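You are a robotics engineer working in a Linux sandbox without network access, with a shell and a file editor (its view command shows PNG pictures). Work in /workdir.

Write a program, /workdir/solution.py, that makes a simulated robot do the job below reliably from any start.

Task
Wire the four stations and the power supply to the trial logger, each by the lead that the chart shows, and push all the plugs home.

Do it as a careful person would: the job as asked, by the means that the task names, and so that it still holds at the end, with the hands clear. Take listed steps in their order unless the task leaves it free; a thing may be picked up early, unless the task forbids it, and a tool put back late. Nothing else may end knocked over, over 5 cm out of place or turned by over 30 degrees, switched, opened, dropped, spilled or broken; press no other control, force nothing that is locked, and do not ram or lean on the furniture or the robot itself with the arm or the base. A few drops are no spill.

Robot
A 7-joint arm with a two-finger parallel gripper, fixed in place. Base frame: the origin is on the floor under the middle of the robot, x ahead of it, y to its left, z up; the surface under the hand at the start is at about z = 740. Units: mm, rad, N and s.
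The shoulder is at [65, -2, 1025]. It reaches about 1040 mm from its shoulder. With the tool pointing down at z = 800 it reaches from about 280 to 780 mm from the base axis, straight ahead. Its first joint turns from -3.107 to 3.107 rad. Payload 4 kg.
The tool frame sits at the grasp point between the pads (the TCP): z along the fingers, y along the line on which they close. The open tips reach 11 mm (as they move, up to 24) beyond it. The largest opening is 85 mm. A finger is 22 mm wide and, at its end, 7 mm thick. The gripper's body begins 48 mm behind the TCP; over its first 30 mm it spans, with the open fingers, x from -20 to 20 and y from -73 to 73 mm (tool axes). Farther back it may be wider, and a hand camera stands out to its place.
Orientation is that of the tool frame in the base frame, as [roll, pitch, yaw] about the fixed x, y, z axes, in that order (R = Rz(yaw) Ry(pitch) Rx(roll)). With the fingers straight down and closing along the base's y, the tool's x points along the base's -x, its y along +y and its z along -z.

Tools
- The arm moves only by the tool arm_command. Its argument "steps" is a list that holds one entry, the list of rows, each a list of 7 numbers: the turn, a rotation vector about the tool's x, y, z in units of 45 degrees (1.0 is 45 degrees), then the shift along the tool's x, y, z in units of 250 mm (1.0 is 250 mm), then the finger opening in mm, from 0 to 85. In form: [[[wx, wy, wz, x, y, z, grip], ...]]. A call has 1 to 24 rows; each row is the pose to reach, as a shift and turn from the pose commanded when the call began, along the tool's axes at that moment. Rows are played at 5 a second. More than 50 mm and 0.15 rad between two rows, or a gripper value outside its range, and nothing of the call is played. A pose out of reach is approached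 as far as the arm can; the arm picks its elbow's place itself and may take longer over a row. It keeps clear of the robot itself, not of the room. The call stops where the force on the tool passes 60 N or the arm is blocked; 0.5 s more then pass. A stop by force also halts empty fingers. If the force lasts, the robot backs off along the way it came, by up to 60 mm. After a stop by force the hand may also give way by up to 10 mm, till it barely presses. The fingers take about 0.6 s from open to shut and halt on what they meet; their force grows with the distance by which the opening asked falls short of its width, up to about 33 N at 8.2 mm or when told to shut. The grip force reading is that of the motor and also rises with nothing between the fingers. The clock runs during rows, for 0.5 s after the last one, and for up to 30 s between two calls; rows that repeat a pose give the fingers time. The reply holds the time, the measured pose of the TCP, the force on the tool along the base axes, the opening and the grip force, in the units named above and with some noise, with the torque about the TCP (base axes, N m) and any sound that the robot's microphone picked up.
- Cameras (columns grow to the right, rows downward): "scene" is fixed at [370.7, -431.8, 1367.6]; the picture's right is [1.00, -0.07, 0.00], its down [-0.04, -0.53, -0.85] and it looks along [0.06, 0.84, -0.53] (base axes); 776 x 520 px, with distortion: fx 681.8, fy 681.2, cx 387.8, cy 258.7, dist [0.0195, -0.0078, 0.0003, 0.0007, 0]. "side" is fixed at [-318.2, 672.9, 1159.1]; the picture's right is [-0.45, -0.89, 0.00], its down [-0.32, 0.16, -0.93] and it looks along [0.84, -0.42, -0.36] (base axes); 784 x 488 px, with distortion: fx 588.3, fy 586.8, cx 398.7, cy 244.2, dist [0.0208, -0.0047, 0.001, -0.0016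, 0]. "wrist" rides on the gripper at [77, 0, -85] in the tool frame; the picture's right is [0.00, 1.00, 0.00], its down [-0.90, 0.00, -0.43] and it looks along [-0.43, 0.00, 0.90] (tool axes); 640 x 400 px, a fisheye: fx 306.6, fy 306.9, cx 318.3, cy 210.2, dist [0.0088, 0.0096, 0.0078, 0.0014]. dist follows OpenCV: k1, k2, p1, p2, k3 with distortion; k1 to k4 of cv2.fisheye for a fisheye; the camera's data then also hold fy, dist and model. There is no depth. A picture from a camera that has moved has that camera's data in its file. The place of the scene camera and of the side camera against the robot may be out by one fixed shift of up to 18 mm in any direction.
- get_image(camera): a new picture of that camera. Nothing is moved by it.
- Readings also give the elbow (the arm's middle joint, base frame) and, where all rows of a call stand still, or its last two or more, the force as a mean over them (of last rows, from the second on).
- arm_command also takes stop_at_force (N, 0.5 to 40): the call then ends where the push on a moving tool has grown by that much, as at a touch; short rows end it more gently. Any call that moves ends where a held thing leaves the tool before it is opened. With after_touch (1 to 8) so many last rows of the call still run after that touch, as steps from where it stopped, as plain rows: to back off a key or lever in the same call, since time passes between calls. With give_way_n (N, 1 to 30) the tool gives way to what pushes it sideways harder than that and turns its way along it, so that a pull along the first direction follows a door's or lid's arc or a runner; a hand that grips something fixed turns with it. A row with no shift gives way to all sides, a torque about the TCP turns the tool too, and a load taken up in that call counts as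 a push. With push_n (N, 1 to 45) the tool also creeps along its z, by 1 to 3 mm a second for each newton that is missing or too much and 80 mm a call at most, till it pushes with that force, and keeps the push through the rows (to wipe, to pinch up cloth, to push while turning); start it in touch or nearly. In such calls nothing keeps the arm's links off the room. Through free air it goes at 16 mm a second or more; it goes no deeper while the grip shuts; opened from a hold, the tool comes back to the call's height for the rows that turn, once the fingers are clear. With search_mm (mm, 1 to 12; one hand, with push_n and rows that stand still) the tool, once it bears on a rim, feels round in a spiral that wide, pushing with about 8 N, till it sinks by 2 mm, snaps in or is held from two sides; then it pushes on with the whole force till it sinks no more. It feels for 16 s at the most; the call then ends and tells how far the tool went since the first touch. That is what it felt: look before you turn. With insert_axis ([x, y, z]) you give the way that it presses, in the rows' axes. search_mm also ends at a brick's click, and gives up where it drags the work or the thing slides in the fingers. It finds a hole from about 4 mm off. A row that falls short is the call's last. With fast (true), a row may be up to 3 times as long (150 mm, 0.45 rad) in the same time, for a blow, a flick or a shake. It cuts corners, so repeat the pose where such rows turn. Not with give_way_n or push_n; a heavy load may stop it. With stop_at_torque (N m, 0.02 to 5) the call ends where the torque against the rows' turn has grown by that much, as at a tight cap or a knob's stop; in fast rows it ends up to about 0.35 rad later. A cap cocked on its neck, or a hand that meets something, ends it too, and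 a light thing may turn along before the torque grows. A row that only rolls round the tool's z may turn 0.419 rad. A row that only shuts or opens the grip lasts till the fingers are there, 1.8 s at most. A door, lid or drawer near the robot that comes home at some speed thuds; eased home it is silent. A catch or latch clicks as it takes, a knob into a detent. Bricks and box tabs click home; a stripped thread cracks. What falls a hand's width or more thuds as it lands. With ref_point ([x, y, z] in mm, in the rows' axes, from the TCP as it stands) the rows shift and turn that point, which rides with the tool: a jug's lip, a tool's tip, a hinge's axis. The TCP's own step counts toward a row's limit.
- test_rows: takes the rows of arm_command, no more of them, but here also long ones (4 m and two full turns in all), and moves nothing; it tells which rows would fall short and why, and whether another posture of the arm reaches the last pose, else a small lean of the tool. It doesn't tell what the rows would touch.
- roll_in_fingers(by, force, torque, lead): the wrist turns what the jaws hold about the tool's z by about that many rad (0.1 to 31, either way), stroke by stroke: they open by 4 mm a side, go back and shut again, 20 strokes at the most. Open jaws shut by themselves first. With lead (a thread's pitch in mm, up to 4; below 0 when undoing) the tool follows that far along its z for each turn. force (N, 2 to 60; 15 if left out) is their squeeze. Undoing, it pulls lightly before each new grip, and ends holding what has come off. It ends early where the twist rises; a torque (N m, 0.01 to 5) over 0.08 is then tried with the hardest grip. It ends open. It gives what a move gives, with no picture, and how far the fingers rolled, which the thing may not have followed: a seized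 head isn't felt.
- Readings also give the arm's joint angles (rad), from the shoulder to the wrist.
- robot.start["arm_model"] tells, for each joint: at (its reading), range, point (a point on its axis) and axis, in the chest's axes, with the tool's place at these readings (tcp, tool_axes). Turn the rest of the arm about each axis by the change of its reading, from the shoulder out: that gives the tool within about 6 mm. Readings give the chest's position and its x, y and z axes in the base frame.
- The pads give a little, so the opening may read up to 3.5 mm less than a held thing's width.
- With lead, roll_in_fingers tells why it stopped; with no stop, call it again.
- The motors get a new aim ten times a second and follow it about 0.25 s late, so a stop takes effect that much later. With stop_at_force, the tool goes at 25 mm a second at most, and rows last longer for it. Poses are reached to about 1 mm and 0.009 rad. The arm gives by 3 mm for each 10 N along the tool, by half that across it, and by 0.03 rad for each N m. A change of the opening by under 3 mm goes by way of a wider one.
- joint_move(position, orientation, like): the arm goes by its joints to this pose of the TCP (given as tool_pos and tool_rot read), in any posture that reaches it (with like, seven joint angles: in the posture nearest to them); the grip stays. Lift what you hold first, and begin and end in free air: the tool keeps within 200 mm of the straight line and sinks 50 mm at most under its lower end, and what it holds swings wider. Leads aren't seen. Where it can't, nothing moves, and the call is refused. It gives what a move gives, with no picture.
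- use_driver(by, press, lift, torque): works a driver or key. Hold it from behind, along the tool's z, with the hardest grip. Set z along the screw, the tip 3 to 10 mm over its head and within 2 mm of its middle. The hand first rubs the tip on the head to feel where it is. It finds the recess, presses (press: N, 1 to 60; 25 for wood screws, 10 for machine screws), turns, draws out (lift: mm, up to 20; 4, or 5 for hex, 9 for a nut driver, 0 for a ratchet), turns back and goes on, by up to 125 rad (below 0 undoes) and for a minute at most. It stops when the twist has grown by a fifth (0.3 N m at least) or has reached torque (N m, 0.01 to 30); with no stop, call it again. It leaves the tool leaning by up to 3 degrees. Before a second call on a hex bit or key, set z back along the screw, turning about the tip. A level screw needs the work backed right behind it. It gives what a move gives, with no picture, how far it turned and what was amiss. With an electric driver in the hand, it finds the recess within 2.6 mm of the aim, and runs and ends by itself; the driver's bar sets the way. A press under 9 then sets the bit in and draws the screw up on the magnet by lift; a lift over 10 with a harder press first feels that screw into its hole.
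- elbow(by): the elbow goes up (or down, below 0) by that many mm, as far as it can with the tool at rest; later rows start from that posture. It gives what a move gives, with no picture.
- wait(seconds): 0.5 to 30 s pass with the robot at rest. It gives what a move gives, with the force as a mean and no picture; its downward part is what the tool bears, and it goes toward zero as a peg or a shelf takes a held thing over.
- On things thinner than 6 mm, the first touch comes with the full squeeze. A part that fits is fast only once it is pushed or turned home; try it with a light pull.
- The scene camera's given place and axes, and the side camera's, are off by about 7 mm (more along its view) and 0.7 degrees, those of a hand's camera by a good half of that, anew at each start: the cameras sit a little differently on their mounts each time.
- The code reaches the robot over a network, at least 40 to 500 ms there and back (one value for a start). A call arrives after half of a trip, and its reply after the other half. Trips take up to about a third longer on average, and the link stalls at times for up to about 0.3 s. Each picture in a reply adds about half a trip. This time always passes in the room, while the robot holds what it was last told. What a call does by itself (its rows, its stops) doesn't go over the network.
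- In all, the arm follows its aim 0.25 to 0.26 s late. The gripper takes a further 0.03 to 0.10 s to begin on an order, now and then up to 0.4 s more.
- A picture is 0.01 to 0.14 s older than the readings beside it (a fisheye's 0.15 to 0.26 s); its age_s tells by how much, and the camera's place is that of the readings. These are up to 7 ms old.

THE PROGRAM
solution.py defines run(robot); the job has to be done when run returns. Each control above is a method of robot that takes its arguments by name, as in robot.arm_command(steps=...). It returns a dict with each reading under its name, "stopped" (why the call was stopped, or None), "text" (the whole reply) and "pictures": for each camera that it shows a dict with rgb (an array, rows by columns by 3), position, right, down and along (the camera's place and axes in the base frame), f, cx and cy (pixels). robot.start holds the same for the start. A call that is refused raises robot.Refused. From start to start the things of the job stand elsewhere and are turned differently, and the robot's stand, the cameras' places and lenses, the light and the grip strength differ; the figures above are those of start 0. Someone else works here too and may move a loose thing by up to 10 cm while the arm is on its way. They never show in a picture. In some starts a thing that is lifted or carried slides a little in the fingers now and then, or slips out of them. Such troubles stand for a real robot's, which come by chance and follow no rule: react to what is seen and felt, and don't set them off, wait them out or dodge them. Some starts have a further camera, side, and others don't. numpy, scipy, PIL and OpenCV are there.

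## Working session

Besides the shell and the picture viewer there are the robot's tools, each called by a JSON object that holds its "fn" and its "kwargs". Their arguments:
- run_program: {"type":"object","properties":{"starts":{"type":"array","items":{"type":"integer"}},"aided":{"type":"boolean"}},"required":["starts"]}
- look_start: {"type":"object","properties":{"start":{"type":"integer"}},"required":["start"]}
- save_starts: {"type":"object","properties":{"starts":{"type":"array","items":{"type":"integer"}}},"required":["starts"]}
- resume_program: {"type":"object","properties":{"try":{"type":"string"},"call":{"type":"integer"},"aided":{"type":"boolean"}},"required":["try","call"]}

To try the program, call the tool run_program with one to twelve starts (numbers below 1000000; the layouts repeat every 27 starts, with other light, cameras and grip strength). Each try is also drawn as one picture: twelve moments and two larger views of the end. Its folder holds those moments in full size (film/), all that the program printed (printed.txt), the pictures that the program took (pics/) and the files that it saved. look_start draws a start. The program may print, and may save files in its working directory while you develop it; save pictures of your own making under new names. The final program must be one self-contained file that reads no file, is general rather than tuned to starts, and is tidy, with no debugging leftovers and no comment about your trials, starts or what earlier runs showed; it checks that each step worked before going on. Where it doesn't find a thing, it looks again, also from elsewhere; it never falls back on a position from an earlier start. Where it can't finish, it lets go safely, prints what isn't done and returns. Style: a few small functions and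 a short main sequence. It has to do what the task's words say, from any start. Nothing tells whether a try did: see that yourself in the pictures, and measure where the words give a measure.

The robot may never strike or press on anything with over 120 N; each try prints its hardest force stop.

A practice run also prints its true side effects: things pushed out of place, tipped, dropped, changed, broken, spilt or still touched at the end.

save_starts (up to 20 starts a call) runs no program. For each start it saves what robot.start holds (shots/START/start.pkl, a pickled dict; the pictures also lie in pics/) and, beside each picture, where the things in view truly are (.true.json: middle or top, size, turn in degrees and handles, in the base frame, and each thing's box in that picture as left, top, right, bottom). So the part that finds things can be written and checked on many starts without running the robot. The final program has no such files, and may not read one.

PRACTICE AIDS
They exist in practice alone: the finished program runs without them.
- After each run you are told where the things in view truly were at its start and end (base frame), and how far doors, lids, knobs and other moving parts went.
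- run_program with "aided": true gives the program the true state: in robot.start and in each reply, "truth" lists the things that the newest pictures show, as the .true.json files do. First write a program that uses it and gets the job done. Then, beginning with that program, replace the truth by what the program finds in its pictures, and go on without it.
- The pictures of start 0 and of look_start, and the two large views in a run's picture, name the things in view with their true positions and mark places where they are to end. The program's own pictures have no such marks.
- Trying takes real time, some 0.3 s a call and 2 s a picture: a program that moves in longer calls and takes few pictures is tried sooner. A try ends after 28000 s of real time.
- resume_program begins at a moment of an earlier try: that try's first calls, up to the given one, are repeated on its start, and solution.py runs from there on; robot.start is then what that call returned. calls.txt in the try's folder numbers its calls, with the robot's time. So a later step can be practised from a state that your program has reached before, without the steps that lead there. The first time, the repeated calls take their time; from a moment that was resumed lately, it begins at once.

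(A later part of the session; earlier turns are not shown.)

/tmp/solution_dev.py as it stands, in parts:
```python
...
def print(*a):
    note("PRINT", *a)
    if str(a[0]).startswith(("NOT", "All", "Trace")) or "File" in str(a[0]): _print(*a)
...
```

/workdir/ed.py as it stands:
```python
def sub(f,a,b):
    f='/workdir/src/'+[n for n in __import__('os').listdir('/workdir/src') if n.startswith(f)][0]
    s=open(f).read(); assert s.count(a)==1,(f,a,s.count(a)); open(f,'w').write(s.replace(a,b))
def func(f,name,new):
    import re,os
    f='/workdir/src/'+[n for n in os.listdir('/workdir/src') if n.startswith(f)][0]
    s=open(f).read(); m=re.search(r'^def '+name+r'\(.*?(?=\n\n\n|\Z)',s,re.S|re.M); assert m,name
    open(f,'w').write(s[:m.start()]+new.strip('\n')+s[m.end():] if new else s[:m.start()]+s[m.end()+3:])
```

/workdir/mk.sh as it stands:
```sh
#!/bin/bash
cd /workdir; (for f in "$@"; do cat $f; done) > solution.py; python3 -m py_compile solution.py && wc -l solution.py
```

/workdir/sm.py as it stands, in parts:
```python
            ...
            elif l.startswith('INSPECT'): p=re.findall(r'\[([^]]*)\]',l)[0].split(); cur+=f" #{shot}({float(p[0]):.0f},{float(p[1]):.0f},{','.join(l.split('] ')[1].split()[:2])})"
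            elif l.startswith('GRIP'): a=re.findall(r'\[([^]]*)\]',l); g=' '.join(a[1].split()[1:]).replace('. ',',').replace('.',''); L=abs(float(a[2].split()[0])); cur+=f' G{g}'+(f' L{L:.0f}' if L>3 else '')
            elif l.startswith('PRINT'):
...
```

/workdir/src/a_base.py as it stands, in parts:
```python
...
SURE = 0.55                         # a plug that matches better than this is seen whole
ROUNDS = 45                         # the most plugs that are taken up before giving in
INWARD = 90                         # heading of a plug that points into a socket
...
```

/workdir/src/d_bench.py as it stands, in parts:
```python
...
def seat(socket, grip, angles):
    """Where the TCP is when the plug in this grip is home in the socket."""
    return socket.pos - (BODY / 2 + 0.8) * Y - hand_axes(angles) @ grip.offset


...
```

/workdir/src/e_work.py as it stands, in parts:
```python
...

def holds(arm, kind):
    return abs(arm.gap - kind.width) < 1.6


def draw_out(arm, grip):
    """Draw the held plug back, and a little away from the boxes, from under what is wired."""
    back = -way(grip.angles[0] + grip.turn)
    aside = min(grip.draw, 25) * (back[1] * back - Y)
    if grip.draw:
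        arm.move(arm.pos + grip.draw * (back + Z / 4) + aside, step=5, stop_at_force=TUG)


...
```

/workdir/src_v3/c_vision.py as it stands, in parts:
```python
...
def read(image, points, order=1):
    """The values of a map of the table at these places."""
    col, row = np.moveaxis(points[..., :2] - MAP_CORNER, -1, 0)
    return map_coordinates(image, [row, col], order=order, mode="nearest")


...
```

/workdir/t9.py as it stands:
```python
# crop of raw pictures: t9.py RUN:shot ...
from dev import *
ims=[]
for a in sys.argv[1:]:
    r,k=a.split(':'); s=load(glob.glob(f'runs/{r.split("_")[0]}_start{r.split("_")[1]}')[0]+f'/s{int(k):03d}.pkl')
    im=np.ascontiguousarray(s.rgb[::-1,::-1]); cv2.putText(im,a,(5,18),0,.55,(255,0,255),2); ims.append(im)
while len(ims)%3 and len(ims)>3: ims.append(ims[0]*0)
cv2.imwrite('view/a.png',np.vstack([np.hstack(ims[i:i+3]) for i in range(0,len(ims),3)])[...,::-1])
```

View /workdir/runs/023_start371/film.png

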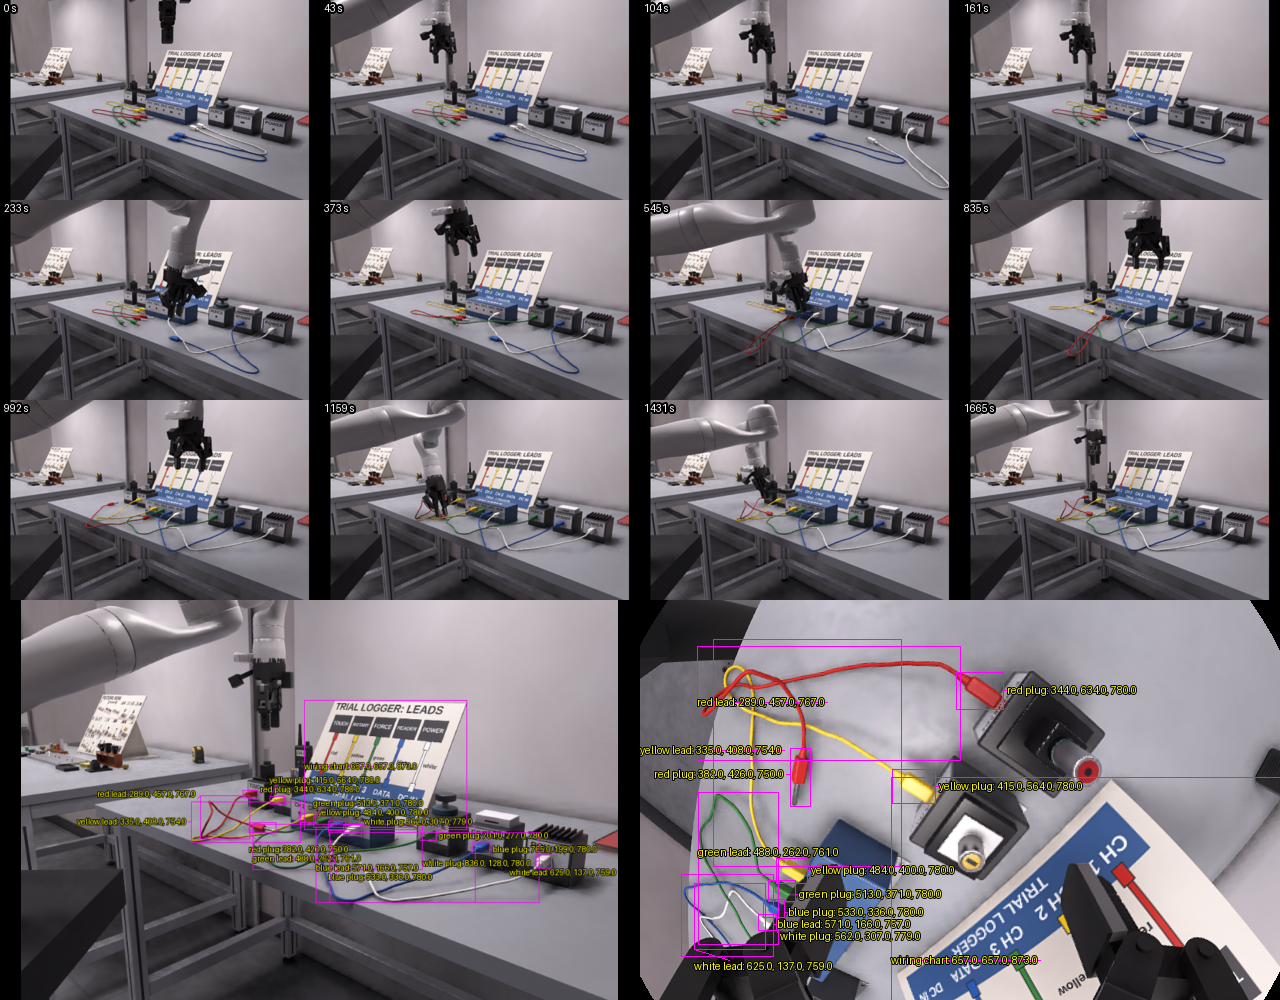

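```bash
cd /workdir && sed -i "s/    elif l.startswith('GRIP'): a=/    elif l.startswith('GRIP') and l.count('[')>2: a=/" sm.py && python3 sm.py runs/023*
```

```text
== 023_start351 wl[15,7] 
   117s wP #16(148,43,153,0.93) G8,19 => white is not rightly in the fingers (gap 15.9 mm) 
   155s wP #19(147,41,153,0.93) G10,0 L43 => white brought into the open wP[15,7] bl bR[8,0] gF[15,-7] gl[15,-7] rT[15,-7] rl[15,7] yl[15,-7] 
   680s yR #48(-144,78,70,0.86) G2,0 L49 => yellow brought into the open yR[15,7] 
    => All tens are home. 1092s
== 023_start352 wl[15,-7] bl[15,7] 
   182s wP #19(35,-96,-162,0.87) G2,0 L91 => white brought into the open wP[15,-7] bR[15,-7] gF[15,7] gl rT[15,-7] 
   597s rl #38(-15,-61,86,0.76) G15,7 L8 => red is not rightly in the fingers (gap 3.7 mm) 
   632s rl #42(-10,-58,69,0.68) G2,0 L67 => red brought into the open rl[15,7] yl[15,-7] 
   798s yR #52(-145,64,72,0.84) G10,0 L43 => yellow brought into the open yR[15,-7] 
    => All tens are home. 1225s
== 023_start354 wP[15,-7] 
   124s bR #16(174,-118,141,0.79) G2,0 L79 => blue brought into the open wl[15,-7] gF[15,7] gl[15,7] bR[15,-7] 
   453s bl #32(89,-29,135,0.5) G2,0 L37 => blue brought into the open bl[15,7] rT[15,-7] rl[15,-13] 
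   677s yR #45(-205,40,16,0.83) G8,-19 => yellow is not rightly in the fingers (gap 15.8 mm) yl yR[15,-7] 
    => All tens are home. 1041s
== 023_start356 wP[8,0] wl[15,7] bl 
   212s bR #22(82,-74,130,0.82) G15,0 => blue lead is caught on something 
   265s bR #25(85,-88,131,0.88) G8,0 => blue brought into the open bR[15,7] gF[15,-7] gl[15,7] rT[15,-7] rl[8,-19] yl[15,-7] 
   700s yR #47(-149,73,75,0.86) G2,0 L49 => yellow brought into the open yR[15,7] OUT DC IN 1.824918 #55 OUT POWER -3.65517 #59 
    => All tens are home. 1014s
== 023_start357 wP[15,-7] bl[15,7] bR[15,7] wl[15,7] gF[15,-7] rl 
   404s gl #31(-113,-94,168,0.77) G2,0 L43 => green brought into the open 
   465s rT #37(-32,-27,4,0.9) G2,0 L85 => red brought into the open rT gl[15,-7] yl[15,-7] 
   692s yR #52(-140,64,73,0.83) G2,0 L73 => yellow brought into the open yR[15,-7] OUT POWER -4.07887 #57 OUT FORCE -8.65199 #59 OUT DATA -7.687902 #60 OUT DATA -7.161295 #61 OUT ROTARY -9.1473 #63 OUT POWER -4.57184 #65 OUT FORCE -7.65192 #67 OUT DATA -7.189122 #68 OUT DATA -8.157835 #69 OUT ROTARY -8.6771 #71 OUT TOUCH -7.17526 #72 
    => All tens are home. 961s
== 023_start358 wP[15,7] wl[15,7] bl[15,7] bR[15,7] gF[15,-7] gl[15,7] rT[15,-13] rl[15,-7] yR[2,-7] 
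   560s yl #44(-114,100,50,0.84) G2,0 L33 => yellow brought into the open yl[15,7] 
    => All tens are home. 830s
== 023_start359 wP[15,-7] wl[8,13] bl[2,0] bR[15,-7] gF gl[15,7] rT[15,-13] rl[15,-7] yl[15,-7] 
   508s yR #40(-139,70,69,0.85) G2,0 L67 => yellow brought into the open yR[15,-7] OUT POWER -4.23372 #45 OUT FORCE -7.17302 #47 OUT POWER -3.75000 #52 OUT FORCE -7.18763 #54 
    => All tens are home. 908s
== 023_start362 wP[15,-7] bR[15,-7] wl[15,-7] 
   234s bl #23(181,-145,176,0.66) G2,0 L55 => blue brought into the open bl[15,-7] gF[15,-7] 
   410s rl #33(84,-198,-31,0.47) G10,0 L49 => red brought into the open gl[15,13] 
   526s rT #40(-87,-49,150,0.9) G2,0 L91 => red brought into the open rT[15,7] rl[2,-19] yl 
   726s yR #53(-154,59,-7,0.86) G15,0 => yellow brought into the open yR[8,-13] 
    => All tens are home. 1096s
== 023_start363 wP[15,7] wl[15,-7] bl[15,7] 
   223s bR #23(152,-74,105,0.82) G2,0 L43 => blue brought into the open bR[15,-7] gF[15,-7] rl[15,-7] 
   443s rT #36(-20,-36,-8,0.89) G8,-19 => red is not rightly in the fingers (gap 15.8 mm) 
   472s rT #39(-20,-38,-11,0.89) G15,13 => red brought into the open rT[15,-7] 
   578s gl #46(33,-46,111,0.51) G2,0 L115 => green brought into the open gl[15,-7] yR[15,-7] yl[15,-13] 
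    => All tens are home. 1120s
== 023_start364 wP[15,-7] wl[15,-7] bl[15,-7] 
   214s bR #22(28,-45,135,0.66) G2,0 L67 => blue brought into the open bR[15,-7] gF[15,-7] gl[15,7] rT[15,-7] 
   469s rl #38(-75,-31,8,0.89) G8,-19 => red is not rightly in the fingers (gap 15.8 mm) 
   497s rl #41(-74,-33,7,0.88) G2,0 L43 => red brought into the open rl[15,-7] yl[15,-7] 
   627s yR #51(-155,69,65,0.85) G2,0 L43 => yellow brought into the open yR[15,7] 
    => All tens are home. 900s
== 023_start368 wP[8,0] wl[15,-7] bl[8,0] bR[15,7] gF[15,7] 
   362s gl #28(-34,-69,8,0.87) G15,-7 => green did not go into CH 3 rT[8,7] 
   477s gl #34(-39,-82,97,0.91) G15,0 => green brought into the open 
   522s gl #38(-77,-82,103,0.89) G15,-7 => green did not go into CH 3 rl[15,-7] gl[15,-7] yl[8,0] 
   713s yR #50(-149,76,71,0.85) G2,0 L43 => yellow brought into the open yR[15,7] 
    => All tens are home. 999s
== 023_start371 wP[15,7] wl[8,0] bR[15,-7] 
   220s bl #22(172,-138,171,0.61) G15,7 => fingers did not get down beside the lead 
   251s bl #25(174,-140,-24,0.57) G8,0 => fingers did not get down beside the lead gF[15,-7] 
   350s bl #32(172,-138,171,0.63) G15,0 => blue did not go into DATA bl[15,-7] gl[15,7] 
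   555s rT #41(-46,-41,121,0.69) G8,-19 => fingers did not get down beside the lead yR[15,-7] 
   633s rT #48(-47,-40,121,0.66) G2,0 L67 => fingers did not get down beside the lead 
   665s rT #53(-27,-43,106,0.77) G2,0 L61 => red lead is caught on something 
   712s rT #58(-23,-45,99,0.78) G2,0 L67 => red lead is caught on something 
   762s rT #62(-51,-54,123,0.71) G15,-13 => fingers did not get down beside the lead 
   796s yl #66(-157,31,3,0.83) G15,0 L32 => yellow brought into the open 
   835s rT #70(-54,-56,128,0.82) G15,13 => red brought into the open 
   868s rT #74(-80,-83,148,0.83) G15,-7 => red did not go into TOUCH yl[15,-7] rT[15,7] 
   1033s rl #83(-58,-45,99,0.83) G2,0 L115 => red brought into the open 
   1097s rl #87(-132,-103,-10,0.8) G15,7 => red is not rightly in the fingers (gap 19.4 mm) 
   1124s rl #90(-132,-105,-10,0.78) G22,0 => red brought into the open 
   1181s rl #94(-141,-67,-9,0.74) G15,7 => red is not rightly in the fingers (gap 19.5 mm) 
   1210s rl #97(-139,-66,-8,0.73) G15,0 => red brought into the open 
   1260s rl #101(-100,-86,-19,0.77) G15,7 => red is not rightly in the fingers (gap 18.9 mm) 
   1290s rl #104(-100,-87,-18,0.79) G2,0 L43 => red brought into the open 
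   1350s rl #108(-142,-60,12,0.75) G2,0 => red is not rightly in the fingers (gap 19.3 mm) 
    => NOT DONE: no is seen home in CH 1 1665s
```

```bash
cd /workdir && python3 t9.py 023_371:22 023_371:32 023_371:41 023_371:53 023_371:62 023_371:87 023_368:28 023_368:34 023_368:38; python3 sm.py runs/023_start368 368 412 | grep -v SHOT | head -24;  python3 sm.py runs/023_start368 525 565 | grep -v SHOT | head -24
```

```text
move<go<travel<look t368 p[-32.9 9.7 183.3] a[90.1 -0.2 -0.1] F[-0.2 0.1 -0.5] gap 84.9 
INSPECT green [-33.6 -68.6 7. ] 8 0.87 cable 13 err 
GRIP [-41. -72.3 28.6] [8.1 15. -7. ] [-1.9 -0. 23. ] True 0.2 14
move<go<travel<pick t373 p[-40.3 -72.3 106.7] a[7.9 14.9 -7.2] F[-0.1 -0.2 -0.6] gap 20.7 
move<pick t376 p[-41.8 -72.2 44. ] a[7.9 14.8 -7.1] F[-0.3 0.1 0.8] gap 20.7 
move<settle<pick t377 p[-40.2 -72.3 44.3] a[8.2 15.3 -6.9] F[0.6 -0.4 -0.9] gap 20.7 
move<settle<pick t378 p[-40.3 -72.2 44.3] a[8.2 15.3 -6.9] F[-0.4 0.1 -0.2] gap 20.7 
move<pick t379 p[-42.3 -72. 29. ] a[8.2 14.7 -7. ] F[-1. 1.1 0. ] gap 20.7 
set_grip<pick t380 p[-41.6 -72.6 28.8] a[8.1 14.6 -7.1] F[-0.2 -0.1 -0.2] gap 14.4 
move<go<carry t383 p[-41.6 -73.3 83.9] a[8. 14.6 -7.1] F[0.1 0.1 0.8] gap 14.1 
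move<go<carry t386 p[-0.1 -66.9 84.3] a[89.9 14.9 0.2] F[-0.1 -0.5 0.2] gap 14.5 
move t388 p[-0.7 -68.9 61.4] a[89.9 15. 0.2] F[-0.4 0.8 -0.1] gap 14.1 
move<settle t389 p[0.1 -68.5 62.6] a[90.4 15.1 -0.6] F[0.3 0.4 -1.2] gap 14.1 
move<settle t389 p[0.3 -67.9 62.6] a[89.9 15. 0.2] F[-0.1 0.1 -0.2] gap 14.1 
move<push_home t392 p[0.1 -51. 61.5] a[90. 15. 0.2] F[-0.2 -0.2 0.6] gap 14.1 STOP 7: force; the commanded pos
push_home t395 p[-0.6 -41.9 63.1] a[89.7 14.6 0.1] F[-0.9 -5.8 1.9] gap 14.1 [5.7, 6.8, 1.3] STOP 3: it sank and bears again, or is held from two side
move<push_home t396 p[-0.1 -36.5 62.8] a[89.9 14.5 -0.1] F[-0.1 1.1 -1.7] gap 14.1 STOP 6: force; the commanded pos
move<push_home t399 p[-0.3 -29.1 60.3] a[90. 14.3 0.4] F[-0.3 6. -6.5] gap 14.1 STOP 8: force; the commanded pos
move t401 p[-0.1 -71.2 63.2] a[89.9 14.8 0.1] F[-0.6 -1.1 0. ] gap 14.1 
move<go<carry<put_down t403 p[-1.2 -71.6 85.1] a[89.9 14.8 0.1] F[0.1 0.6 0.3] gap 14.1 
move<go<carry<put_down t405 p[-39.2 -92.1 85.2] a[90. 14.8 0.2] F[-0. -0.1 -0.4] gap 14.1 
move<put_down t408 p[-40.1 -90.8 28. ] a[90.4 15.2 -0.2] F[0.1 -0. 0.4] gap 14.1 
set_grip<let_go<put_down t409 p[-40.1 -90.9 28.2] a[90.4 15.2 -0.2] F[-0.1 0.1 0.2] gap 20.8 
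move<go<travel<look t527 p[-74.6 -1.4 185.7] a[89.9 -0. -0.3] F[-0.1 0.2 -0.3] gap 85.0 
INSPECT green [-76.6 -82.4 7. ] 103 0.89 cable 36 err 
GRIP [-72.2 -89.4 28.6] [103.1 15. -7. ] [-1.9 0. 23. ] True 0.3 14
move<go<travel<pick t530 p[-72. -89.6 104.3] a[103.2 15.4 -6.9] F[-0.6 0.2 0.2] gap 21.5 
move<pick t533 p[-72. -89.8 44.9] a[103. 14.7 -6.9] F[0.4 0.8 -0.3] gap 21.5 
move<pick t536 p[-72.1 -88.7 29. ] a[103. 15.1 -6.9] F[-0.5 0.2 0.3] gap 21.5 
set_grip<pick t537 p[-72.1 -88.7 29. ] a[103. 15.1 -6.9] F[-0.1 0.1 0.3] gap 14.1 
move<draw_out t538 p[-73.1 -108.6 33.9] a[103. 15.1 -6.9] F[0.6 0.9 0.3] gap 14.1 
move<go<carry t541 p[-72.1 -108.3 85.1] a[103. 15.1 -6.9] F[-0.4 -0.8 0.6] gap 14.1 
move<go<carry t545 p[-0.5 -67.9 83.1] a[89.9 15.2 -0. ] F[0.4 -0.4 -0.5] gap 14.1 
move t546 p[-0.4 -65.9 62.7] a[89.9 14.7 0.2] F[-0.1 -0.2 -0.4] gap 14.1 
move<settle t547 p[0.5 -67.8 62. ] a[90. 15.1 -0.1] F[1. 0.4 -0.7] gap 14.1 
move<settle t548 p[-0.2 -66.6 62.1] a[90. 15.1 -0.1] F[1.6 0.3 -0.7] gap 14.1 
move<push_home t550 p[0. -52.2 62. ] a[90.1 15. -0. ] F[-0.7 -1.6 0.6] gap 14.1 STOP 7: force; the commanded pos
```

View /workdir/view/a.png

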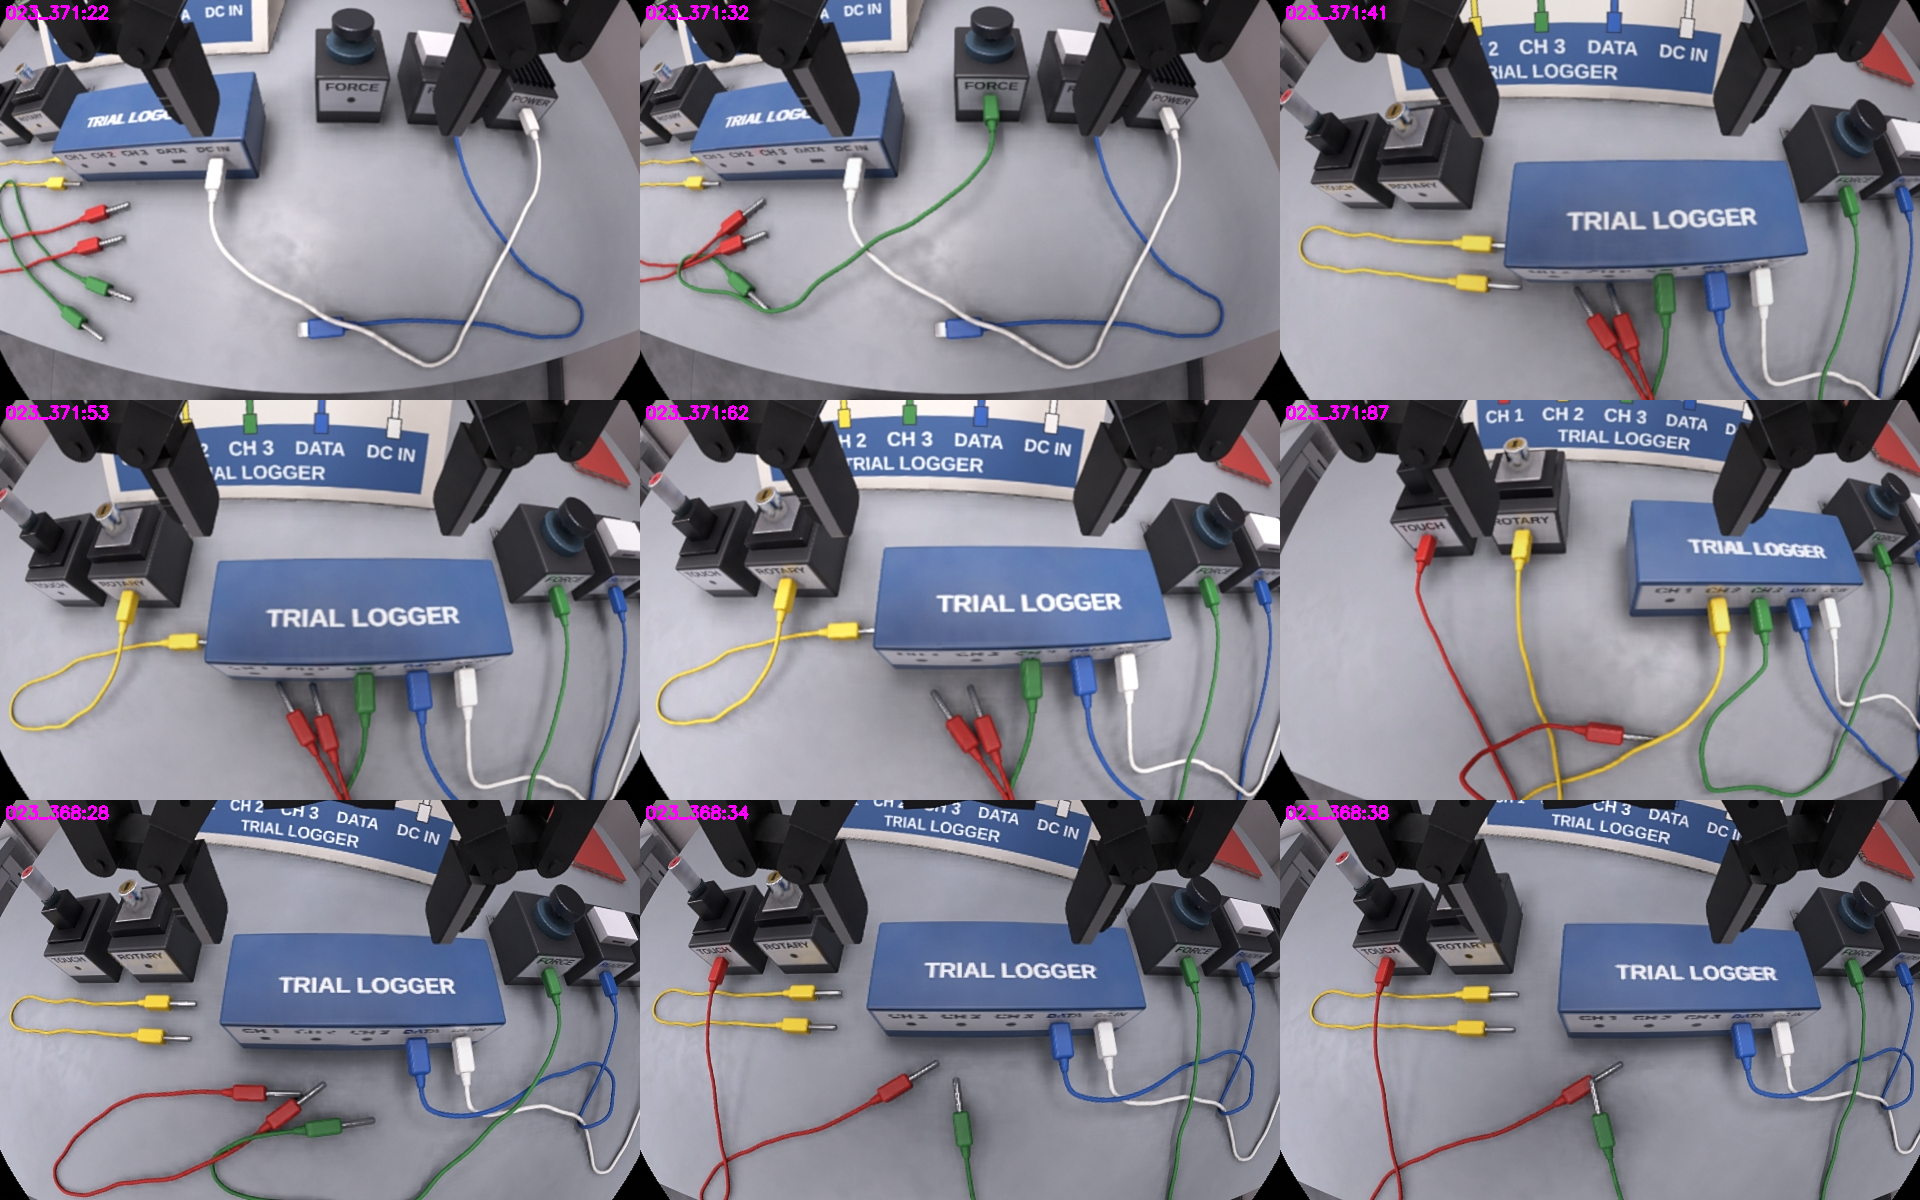

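```bash
cd /workdir && python3 sm.py runs/023_start368 549 562 | grep -v SHOT | head; cat > t16.py <<'E'
# all jack insertions that needed the search, with outcome
import sys,re,glob,numpy as np
def P(l): return [np.array(x.split(),float) for x in re.search(r' p\[(.*?)\] a\[(.*?)\] F\[(.*?)\]',l).groups()]
n=0
for f in sorted(sum([glob.glob(a+'/log.txt') for a in sys.argv[1:]],[])):
    L=open(f).read().split('\n'); i=0
    while i<len(L):
        if L[i].startswith('INSPECT'): col=L[i].split()[1]
        if L[i].startswith('GRIP'): g=re.findall(r'\[([^]]*)\]',L[i])[1]
        if 'push_home' in L[i].split(' ')[0]:
            j=i
            while 'push_home' in L[j].split(' ')[0]: j+=1
            p0=P(L[i-1])[0]; ok='let_go<transfer' in L[j]
            if col in('red','green','yellow'):
                n+=1
                if j-i>2 or not ok: print(f[5:17],col[0],'OK ' if ok else 'BAD',' '.join(g.split()[1:]),'|',' '.join(('S' if l.startswith('push') else '')+str((P(l)[0]-p0).round(1).tolist()).replace(' ','')+(f'a{P(l)[1][1]:.0f}')+('!' if 'snap' in l else '') for l in L[i:j]))
            i=j
        else: i+=1
print(n)
E
python3 t16.py 'runs/019*' 'runs/020*' 'runs/023*'
```

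```text
move<push_home t550 p[0. -52.2 62. ] a[90.1 15. -0. ] F[-0.7 -1.6 0.6] gap 14.1 STOP 7: force; the commanded pos
019_start272 y OK  15. -7. | [-1.3,15.5,0.3]a15 S[-0.8,24.3,2.7]a15 [-1.3,22.8,-1.2]a20 [-1.6,43.9,-3.0]a18!
019_start278 y OK  15. -7. | [-0.3,16.9,0.0]a15 S[0.6,25.6,1.7]a15 [0.2,24.4,-1.1]a18 [0.2,33.8,-2.6]a18 [0.3,44.9,-2.9]a18!
019_start279 r OK  22. -7. | [-0.4,16.7,-0.5]a22 S[-0.2,36.7,0.3]a20 [-0.1,45.1,-0.8]a21!
019_start279 y OK  15. 0. | [1.9,16.4,-1.2]a15 S[0.8,26.9,3.4]a14 [0.5,25.5,-1.3]a20 [0.1,44.7,-0.9]a20!
019_start280 y OK  15. -7. | [-0.6,16.6,0.7]a15 S[-0.2,40.4,0.1]a14 [-0.8,45.3,-0.3]a14!
019_start285 g OK  15. -7. | [0.4,17.1,-0.3]a15 S[1.6,39.1,-0.8]a14 [1.1,45.4,-1.0]a14!
019_start289 g OK  15. -7. | [-0.6,17.4,0.7]a15 S[1.3,39.8,0.6]a14 [0.8,45.7,0.2]a14!
019_start290 r OK  15. -7. | [0.0,17.9,-0.8]a15 S[-0.4,28.3,1.4]a14 [-0.1,26.8,-1.8]a18 [-0.1,45.5,-2.3]a18!
019_start291 g OK  15. 0. | [0.3,17.2,-0.1]a15 S[0.8,32.6,0.9]a14 [0.7,45.5,-0.6]a14!
019_start293 g OK  15. -7. | [1.6,15.4,-0.7]a15 S[2.4,39.4,-0.4]a13 [2.1,44.0,-1.1]a14!
019_start293 g OK  15. 7. | [-0.1,17.3,0.1]a15 S[0.3,35.4,0.0]a13 [0.6,45.8,-0.2]a14!
019_start293 r OK  15. -7. | [1.1,17.3,-1.1]a15 S[1.3,38.7,0.1]a13 [1.3,44.6,-0.5]a14!
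019_start293 y BAD 15. -7. | [1.0,17.7,-0.6]a15 S[1.1,26.7,1.0]a14 [1.5,31.5,1.0]a14 [1.5,35.6,-1.2]a15
019_start293 y OK  15. -7. | [0.7,17.7,0.9]a15 S[1.0,25.6,2.3]a15 [1.1,24.1,-1.7]a20 [1.2,35.3,-2.5]a20 [1.2,42.8,-2.6]a20!
019_start295 g OK  15. -7. | [-1.6,17.6,-1.3]a15 S[-0.4,39.2,0.3]a14 [-1.0,45.6,0.0]a14!
019_start295 r OK  15. -7. | [-0.5,18.3,-0.6]a15 S[-0.6,43.5,-0.2]a14 [-0.8,45.7,-0.5]a14!
019_start295 g OK  15. -13. | [-2.0,17.9,-0.6]a15 S[-2.2,42.3,0.3]a13 [-1.8,44.0,-0.5]a14!
019_start295 y OK  15. -7. | [0.2,17.8,0.0]a15 S[-0.5,42.0,0.4]a14 [-0.3,45.9,0.2]a14!
020_start298 g OK  15. 7. | [-0.5,17.1,-1.1]a15 S[-1.4,42.5,-0.9]a12 [-0.3,46.2,-0.6]a12!
020_start298 r OK  15. -7. | [-0.4,16.1,-1.8]a14 S[-1.0,35.2,-1.0]a12 [-1.1,45.2,-1.4]a12!
020_start300 y OK  15. 0. | [-1.0,17.4,-0.4]a15 S[0.8,42.0,0.9]a14 [0.4,46.1,-0.1]a14!
020_start302 g OK  15. -7. | [-1.3,14.7,1.4]a15 S[0.8,34.3,0.1]a14 [1.3,45.0,-0.5]a14!
020_start303 r OK  15. 7. | [-1.8,16.1,-1.5]a15 S[-2.6,25.6,3.9]a14 [-1.8,22.7,-2.8]a22 [-1.9,36.0,-4.3]a23 [-2.0,43.5,-5.2]a22!
020_start303 g OK  15. -7. | [-0.4,15.3,0.3]a15 S[0.3,24.3,2.6]a16 [0.4,22.8,-0.5]a19 [0.0,35.1,-2.2]a19 [0.0,43.9,-3.4]a18!
020_start303 y OK  15. -7. | [0.7,16.7,0.1]a15 S[0.9,40.4,1.0]a12 [0.3,45.5,-0.1]a14!
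020_start304 g OK  15. -7. | [1.3,17.3,1.3]a15 S[0.5,35.8,0.7]a13 [0.6,46.5,0.3]a14!
020_start304 y OK  15. 7. | [-0.4,15.9,-1.0]a15 S[0.4,36.6,-1.2]a10 [-0.1,43.4,-2.1]a11 [0.0,46.8,-2.0]a11!
020_start308 g OK  15. -7. | [-1.3,17.6,-1.2]a15 S[-0.2,40.0,0.0]a14 [-0.8,46.1,-0.3]a14!
020_start308 r BAD 15. -7. | [0.3,15.4,-2.6]a15 [-0.1,16.5,-1.7]a15 [-0.4,18.3,-2.4]a15
020_start308 r OK  15. 7. | [-0.8,17.5,-1.3]a15 S[0.7,40.5,-0.2]a14 [0.2,45.6,-0.5]a14!
020_start308 y OK  15. -13. | [-1.8,18.5,0.8]a15 S[-1.6,44.2,1.5]a13 [-2.0,46.5,1.0]a14!
020_start308 y OK  15. 0. | [-2.6,16.4,-1.6]a15 S[0.0,25.8,3.1]a14 [-0.6,23.6,-3.0]a22 [-0.8,43.9,-2.9]a21!
020_start309 g OK  15. -7. | [-0.6,18.0,-0.2]a15 S[-0.4,40.9,0.1]a14 [-0.7,45.7,-0.2]a14!
020_start310 r OK  8. -19. | [0.1,17.2,-0.5]a8 S[-1.3,35.8,1.0]a7 [-1.5,47.2,-0.3]a7!
020_start311 r OK  15. -7. | [-0.6,15.3,-1.5]a15 S[-1.2,31.9,-1.9]a13 [-0.6,44.2,-2.0]a14!
020_start311 y OK  15. 7. | [0.3,19.7,0.0]a15 S[1.4,38.9,-0.3]a15 [0.7,46.1,-0.9]a15!
023_start351 r OK  15. 7. | [0.1,16.9,-0.3]a15 S[2.2,38.5,0.4]a14 [1.7,45.8,0.0]a14!
023_start351 y OK  15. 7. | [1.6,17.9,-0.5]a15 S[2.4,40.1,0.5]a13 [1.6,45.4,-0.1]a14!
023_start352 g OK  15. 0. | [0.7,15.2,0.5]a15 S[1.3,36.8,1.4]a14 [1.2,43.2,1.1]a14!
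023_start352 r OK  15. 7. | [-0.5,18.1,1.5]a15 [0.0,35.1,0.0]a15 [-0.3,46.7,-1.1]a13!
023_start352 y OK  15. -7. | [0.1,18.4,-0.5]a15 [-0.2,38.2,-0.8]a15 [-0.3,46.6,-1.3]a13!
023_start356 g OK  15. 7. | [-0.6,16.0,0.8]a15 S[1.6,39.3,0.6]a14 [1.0,45.1,0.3]a14!
023_start357 g OK  15. -7. | [-1.5,18.1,-0.7]a15 S[-1.3,39.7,0.4]a14 [-1.6,46.7,0.1]a14!
023_start357 r OK  15. 0. | [1.5,17.4,-0.3]a15 S[-0.3,26.5,3.5]a15 [-0.3,25.2,-2.4]a22 [-0.6,44.8,-2.7]a22!
023_start357 g OK  15. -7. | [-1.0,20.3,-1.1]a15 [-1.4,35.4,-1.1]a15 [-1.6,45.6,-2.4]a14!
023_start358 y OK  2. -7. | [-0.6,15.7,1.7]a2 S[0.4,38.4,0.6]a2 [0.2,44.5,0.8]a1!
023_start359 y OK  15. -7. | [-1.8,18.0,0.0]a15 S[0.1,34.7,-0.7]a16 [0.2,49.1,-3.2]a14!
023_start362 g OK  15. 13. | [0.8,16.2,0.3]a15 S[0.4,32.4,0.7]a14 [0.6,44.6,0.0]a14!
023_start362 r OK  2. -19. | [0.6,15.9,-0.8]a2 S[-1.9,33.3,2.0]a1 [-2.1,31.8,-0.9]a5 [-1.9,44.5,-0.2]a5!
023_start363 y OK  15. -7. | [0.2,14.9,0.2]a15 S[2.4,37.1,0.2]a14 [2.2,43.7,0.2]a14!
023_start368 g BAD 15. -7. | [-0.2,16.9,-1.1]a15 S[-0.9,26.0,0.5]a15 [-0.4,31.4,0.2]a14 [-0.6,38.8,-2.3]a14
023_start368 g BAD 15. -7. | [0.2,14.4,-0.1]a15 S[1.6,14.7,6.1]a14
023_start368 y OK  15. 7. | [-1.1,17.2,-0.6]a15 S[-1.3,36.3,-1.1]a14 [-1.5,46.1,-1.4]a14!
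023_start371 r BAD 15. -7. | [-0.1,18.1,0.5]a15 [-0.5,18.3,0.9]a14 [-0.2,18.7,1.5]a14
220
```

```bash
cd /workdir && grep -h 'not rightly' runs/*/log.txt runs/021*/printed.txt | sed 's/.*the \([a-z]*\) plug.*gap \([0-9.]*\).*/\1 \2/' | sort | uniq -c | tr '\n' ';'; echo; python3 sm.py runs/023_start371 555 795 | grep -v 'SHOT\|look\|LOOSE' | cut -c1-130 | head -70
```

```text
      2 blue 0.0;      1 blue 0.2;      1 blue 3.0;      1 blue 3.2;      1 blue 7.2;      1 green 3.5;      3 red 15.8;      1 red 18.9;      1 red 19.3;      1 red 19.4;      1 red 19.5;      1 red 3.7;      1 red 5.5;      1 red 6.4;      1 white 0.1;      1 white 15.9;      1 yellow 15.8;      1 yellow 3.2;      1 yellow 8.1;
INSPECT red [-45.6 -40.7 7. ] 121 0.69 cable 33 err 
GRIP [-54.9 -44.5 29.6] [300.7 8. -19. ] [2. 2. 24.5] False 1.0 14
move<go<travel<pick t570 p[-57.7 -43.5 104.6] a[-59.1 8.1 -19.2] F[1.2 0.2 1. ] gap 20.3 
move<pick<bring_out t573 p[-55.1 -44.7 44.9] a[-59.4 8.2 -18.9] F[0.6 -0.1 -0.3] gap 20.3 
move<pick<bring_out t575 p[-53.8 -44.3 34.8] a[-59.6 8.2 -19.2] F[-0.4 -0.2 0.6] gap 20.6 STOP 4: force; the commanded pos
PRINT will try again: the fingers did not get down beside the lead
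set_grip<let_go t576 p[-54.6 -43.8 34.9] a[-59.6 8.2 -19.2] F[0.4 -0.1 1. ] gap 20.6 
move<let_go t580 p[-53.4 -44.4 104.5] a[-59.3 7.8 -19.1] F[-0.4 -0.5 0.9] gap 20.5 
INSPECT yellow [-157.6 -4.6 7. ] 0 0.85 cable 36 err 
GRIP [-165.4 -7.2 28.6] [-0.2 15. -7. ] [-1.9 -0. 23. ] False 0.2 14
move<go<travel<pick t601 p[-164.1 -7.4 144.2] a[-0.1 14.8 -7. ] F[-0.1 0.4 0. ] gap 20.6 
move<pick t605 p[-166.2 -6.3 44. ] a[-0.1 14.8 -7. ] F[-0.1 0.6 0.3] gap 20.6 
move<settle<pick t606 p[-165.6 -7. 45.2] a[-0.5 15.5 -7. ] F[0.3 0.4 -1.2] gap 20.6 
move<settle<pick t607 p[-165.6 -7.5 43.9] a[-0.1 14.8 -7. ] F[-0.4 1. 0.4] gap 20.6 
move<pick t608 p[-164.6 -8.4 28.4] a[-0.6 14.8 -6.8] F[0.4 0.1 0.8] gap 20.6 
set_grip<pick t609 p[-164.9 -7.7 29.1] a[-0.6 14.8 -7. ] F[-0.2 0.3 0.9] gap 14.3 
move<go<carry t612 p[-164.4 -7.4 82.8] a[-0.6 14.8 -6.9] F[0.7 -0.4 0.3] gap 14.3 
move<go<carry t615 p[-205.8 -2.2 85.1] a[90.3 15.2 0.3] F[-0.8 -1.1 0.4] gap 14.3 
move t617 p[-204. -1.3 61.6] a[89.8 14.9 -0. ] F[-0.7 -0.1 0. ] gap 14.3 
move<settle t618 p[-204.1 -1.6 62.9] a[89.8 14.9 -0. ] F[0.9 0.1 -0.4] gap 14.3 
move<settle t618 p[-205.6 -1.7 62.9] a[90.3 14.9 -0. ] F[0.5 -0.8 -0.2] gap 14.3 
move<push_home t620 p[-205.9 17.2 62. ] a[89.9 15. 0.3] F[-1.3 -1.2 -1.2] gap 14.3 
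move<push_home t624 p[-205.3 43.9 62.1] a[90.2 14.6 -0.1] F[-0.1 -1.5 -0.7] gap 14.3 snap STOP 14: force; the commanded po
set_grip<let_go t625 p[-205.2 44.1 62.4] a[89.8 15.3 -0.1] F[0. -0.4 -0. ] gap 21.0 
move<let_go t627 p[-204.4 44.5 105.4] a[89.8 15.3 -0.1] F[-0.3 -0.8 0.3] gap 21.0 
PRINT yellow plug is home in ROTARY
INSPECT red [-47. -39.6 7. ] 121 0.66 cable 30 err 
GRIP [-10.5 -96.9 25. ] [116.9 2. 0. ] [-67.1 2. 20.3] False 2.3 9
move<go<travel<pick t644 p[-10.4 -97.2 106.2] a[116.9 1.8 -0.1] F[0.8 -1.3 0.8] gap 16.6 
move<pick<bring_out t647 p[-10.7 -97.7 40.1] a[116.7 1.6 -0.1] F[0.6 1. 0.2] gap 16.6 
move<settle<pick t648 p[-10. -97.2 40.9] a[116.8 2.3 0.2] F[0.3 0.3 -1.2] gap 16.6 
move<pick<bring_out t650 p[-10.3 -95.8 30.1] a[117.3 2.5 0.2] F[0.6 1.1 1.8] gap 16.6 STOP 4: force; the commanded pos
PRINT will try again: the fingers did not get down beside the lead
set_grip<let_go t651 p[-10.2 -96. 30.1] a[117.3 2.5 0.2] F[0.1 1.1 1.7] gap 16.6 
move<let_go t654 p[-10.7 -95.9 104.5] a[117.3 2.4 0.1] F[-0.6 -0.1 -1. ] gap 16.6 
INSPECT red [-27.4 -43.2 7. ] 106 0.77 cable 36 err 
GRIP [-13. -103.2 25. ] [103.3 2. 0. ] [-61.1 -2. 20.1] False 1.4 9
move<go<travel<pick t679 p[-15. -101.6 105.1] a[103.4 2.1 0. ] F[0.7 0.3 -0.4] gap 15.9 
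move<pick<bring_out t682 p[-12.8 -105.8 40.6] a[103.3 1.9 -0.1] F[1.1 0.4 -0.2] gap 15.9 
move<settle<pick t683 p[-12.8 -102.8 40.9] a[103.3 1.9 -0. ] F[-0.4 -0.1 0.3] gap 15.9 
move<pick<bring_out t684 p[-12.3 -102.6 25.9] a[103.3 1.9 -0. ] F[-1.1 0.4 0.2] gap 15.9 
set_grip<pick<bring_out t686 p[-12. -103.2 26.7] a[103.3 2.2 -0.2] F[0.2 0.1 0.2] gap 5.9 
move<go<carry<put_down t690 p[-11.6 -99.5 110.5] a[103.1 2.9 -0. ] F[1.2 5.5 -5.1] gap 5.2 STOP 3: force; the commanded pos
move<carry<put_down<bring_out t691 p[-12. -103.5 109.1] a[103.4 2. -0.1] F[1.6 10.4 -6.7] gap 5.2 
move<carry<put_down<bring_out t695 p[-13. -105.9 37. ] a[103.6 1.7 -0.1] F[1. 2.8 1.9] gap 5.2 STOP 9: force; the commanded pos
PRINT will try again: the red lead is caught on something
set_grip<let_go t697 p[-13.1 -106.8 36.8] a[103.6 1.7 -0.1] F[0.2 0.5 0.6] gap 11.7 
move<let_go t700 p[-12.6 -108. 106. ] a[103.6 1.7 -0.1] F[-0.9 0.5 -0.1] gap 11.7 
INSPECT red [-23.2 -45.2 7. ] 99 0.78 cable 36 err 
GRIP [-13.1 -110.8 25. ] [286.8 2. 0. ] [66.8 2. 15.6] False 1.4 9
move<go<travel<pick t728 p[-13.5 -74.4 144.5] a[8.2 0.7 -0.3] F[0.2 -0.5 -1.1] gap 16.1 
move<go<travel<pick t731 p[-12.4 -110.5 105.3] a[-73. 2.1 -0.1] F[0.1 -0.1 -0.2] gap 16.1 
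move<pick<bring_out t734 p[-14.5 -111. 40.9] a[-73.5 2.2 0.1] F[0.1 0.6 -0.3] gap 16.1 
move<settle<pick t735 p[-12. -110.7 40.7] a[-73. 2.2 0.1] F[-0.8 -0.1 0.1] gap 16.1 
move<settle<pick t735 p[-12.9 -111. 41.5] a[-73.3 1.8 -0.1] F[-0.1 -0.6 0.1] gap 16.1 
move<pick<bring_out t737 p[-14.2 -110.1 25.2] a[-73.3 1.9 0. ] F[0.1 0.7 0.5] gap 16.1 
set_grip<pick<bring_out t738 p[-14.2 -110.1 25.2] a[-73.3 1.9 0. ] F[0.2 0. 0. ] gap 5.8 
move<draw_out<bring_out t740 p[-11.8 -115.2 29.1] a[-73.5 1.7 -0.4] F[0.5 3. 0.3] gap 6.7 STOP 4: force; the commanded pos
move<go<carry<put_down t743 p[-9. -111.1 92.7] a[-73.8 1.2 -0.6] F[0.8 4.5 -3.8] gap 6.4 STOP 3: force; the commanded pos
move<carry<put_down<bring_out t744 p[-10.9 -113.3 92.5] a[-73.5 1.5 -0.7] F[2.3 9.7 -6.2] gap 6.8 
move<carry<put_down<bring_out t747 p[-14. -118.4 42.8] a[-73.4 1.7 -0.2] F[0.8 3.2 0.1] gap 6.3 STOP 7: force; the commanded pos
PRINT will try again: the red lead is caught on something
set_grip<let_go t748 p[-14.8 -120. 41.9] a[-73.4 1.8 -0.2] F[0.2 0.6 -0.1] gap 13.6 
move<let_go t751 p[-14.1 -119.9 107.4] a[-73.4 1.7 -0.2] F[-0.4 -0.4 0.5] gap 13.6 
INSPECT red [-50.9 -54. 7. ] 123 0.71 cable 7 err 
GRIP [-59.3 -54.3 29.5] [303.1 15. -13. ] [1.9 2. 23.8] False 0.6 14
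move<go<travel<pick t777 p[-61. -56.3 105.3] a[-56.9 15. -13.1] F[0.6 0.4 -0.8] gap 20.5 
move<pick<bring_out t780 p[-58.9 -54.7 47.2] a[-56.9 15.1 -12.9] F[-0.5 -0.5 0.2] gap 20.5 
move<settle<pick t781 p[-59.8 -54.2 45.2] a[-57. 15. -12.9] F[0.8 0.4 0.4] gap 20.5 
move<pick<bring_out t782 p[-58.8 -53.1 36.2] a[-57. 15. -12.9] F[-0.1 -0. -0.5] gap 20.5 STOP 4: force; the commanded pos
```

```bash
cd /workdir && cat > t17.py <<'E'
# the final presses: gap/travel, or what went wrong
import sys,re,glob,numpy as np
def P(l): return [np.array(x.split(),float) for x in re.search(r' p\[(.*?)\] a\[(.*?)\] F\[(.*?)\]',l).groups()]
for f in sorted(sum([glob.glob(a+'/log.txt') for a in sys.argv[1:]],[])):
    L=[l for l in open(f).read().split('\n') if ' p[' in l]; out=[]
    for i,l in enumerate(L):
        w=l.split(' ')[0]
        if w.startswith('set_grip<let_go<press'):
            if L[i-1].startswith('move<press'): out.append(re.search(r'gap (\S+)',L[i-2])[1][:4]+f'/{P(L[i-1])[0][1]-P(L[i-2])[0][1]:.1f}'+('' if 'stopped' in L[i-1] else '?')+('!' if 'snap' in L[i-1] else ''))
            else: out.append(f'MISS({P(l)[0][0]:.0f})')
        if w.startswith('move<let_go<press') and 'stopped' in l: out.append('rub')
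    print(f[5:17],*out)
E
python3 t17.py 'runs/023*'
python3 - <<'E'
from ed import *
func('e','holds','''
def holds(arm, kind):
    """Whether the gap is this plug's width; one with a round pin may also be held by its edges."""
    return -1.6 < arm.gap - kind.width < (6.5 if kind.round else 1.6)
''')
sub('e','''    draw_out(arm, grip)
    pos = seat(''','''    extra = max(arm.gap - kind.width, 0)        # a plug that lay on an edge has its pin higher up
    grip = grip._replace(width=kind.width + extra, offset=grip.offset - extra / 2 * Z)
    draw_out(arm, grip)
    pos = seat(''')
sub('a','ROUNDS = 45 ','ROUNDS = 60 ')
E
sed -i '/^ROUNDS = 28/d' dbg.py; ./mk.sh src/*.py dbg.py
```

```text
023_start351 14.0/0.2 14.5/0.3 14.2/0.3 13.6/0.3 14.4/0.1 16.9/1.7 14.9/1.3 14.3/0.5 16.7/1.8 14.1/0.2
023_start352 14.1/0.1 13.9/0.1 14.3/0.3 14.0/0.0 14.1/0.4 16.6/1.5 14.4/0.7 14.2/0.4 17.4/0.1 14.4/1.5
023_start354 14.1/0.2 14.3/0.1 14.0/0.2 14.0/0.6 14.7/0.2 17.3/0.4 14.3/1.1 13.9/0.1 17.1/0.0 14.0/0.1
023_start356 13.9/0.2 14.1/0.0 14.2/0.4 13.9/0.3 14.4/0.1 17.3/1.3 13.8/3.5 14.1/0.3 17.1/1.8 14.2/0.4
023_start357 13.9/0.2 13.9/0.2 13.8/0.1 13.9/0.2 14.0/0.3 17.2/1.0 13.9/0.2 14.2/0.2 16.9/0.8 14.1/0.3
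023_start358 13.9/0.1 13.8/0.3 14.3/0.2 14.7/0.0 13.8/0.2 17.2/1.1 14.0/1.7 14.2/0.3 17.1/1.3 14.1/0.2
023_start359 14.6/0.4 14.1/0.2 14.0/0.2 13.9/0.4 14.5/0.4 17.2/0.2 14.7/0.3 14.2/0.3 17.2/0.4 14.0/0.3
023_start362 14.0/0.4 14.2/0.3 15.0/0.5 14.0/0.3 14.4/0.4 17.1/0.7 14.0/0.7 13.8/0.1 17.5/0.9 14.6/0.2
023_start363 14.4/0.3 14.1/0.0 13.9/0.3 14.1/0.2 14.3/0.2 17.3/0.5 14.6/0.2 14.1/0.2 17.3/0.4 14.2/1.2
023_start364 14.7/0.3 14.5/0.2 14.3/0.5 14.1/0.1 14.5/0.2 16.7/0.4 14.1/1.3 14.0/0.1 17.2/0.3 13.9/0.2
023_start368 14.1/0.2 13.7/-0.1 13.9/0.4 14.1/0.3 14.0/0.3 17.1/0.5 14.4/1.5 14.2/0.2 16.7/0.5 14.4/0.4
023_start371 13.8/0.2 14.3/0.3 13.9/0.5 14.3/0.9 17.2/1.1 14.1/1.5 14.1/0.2 17.3/1.7 14.5/0.6
1212 solution.py
```

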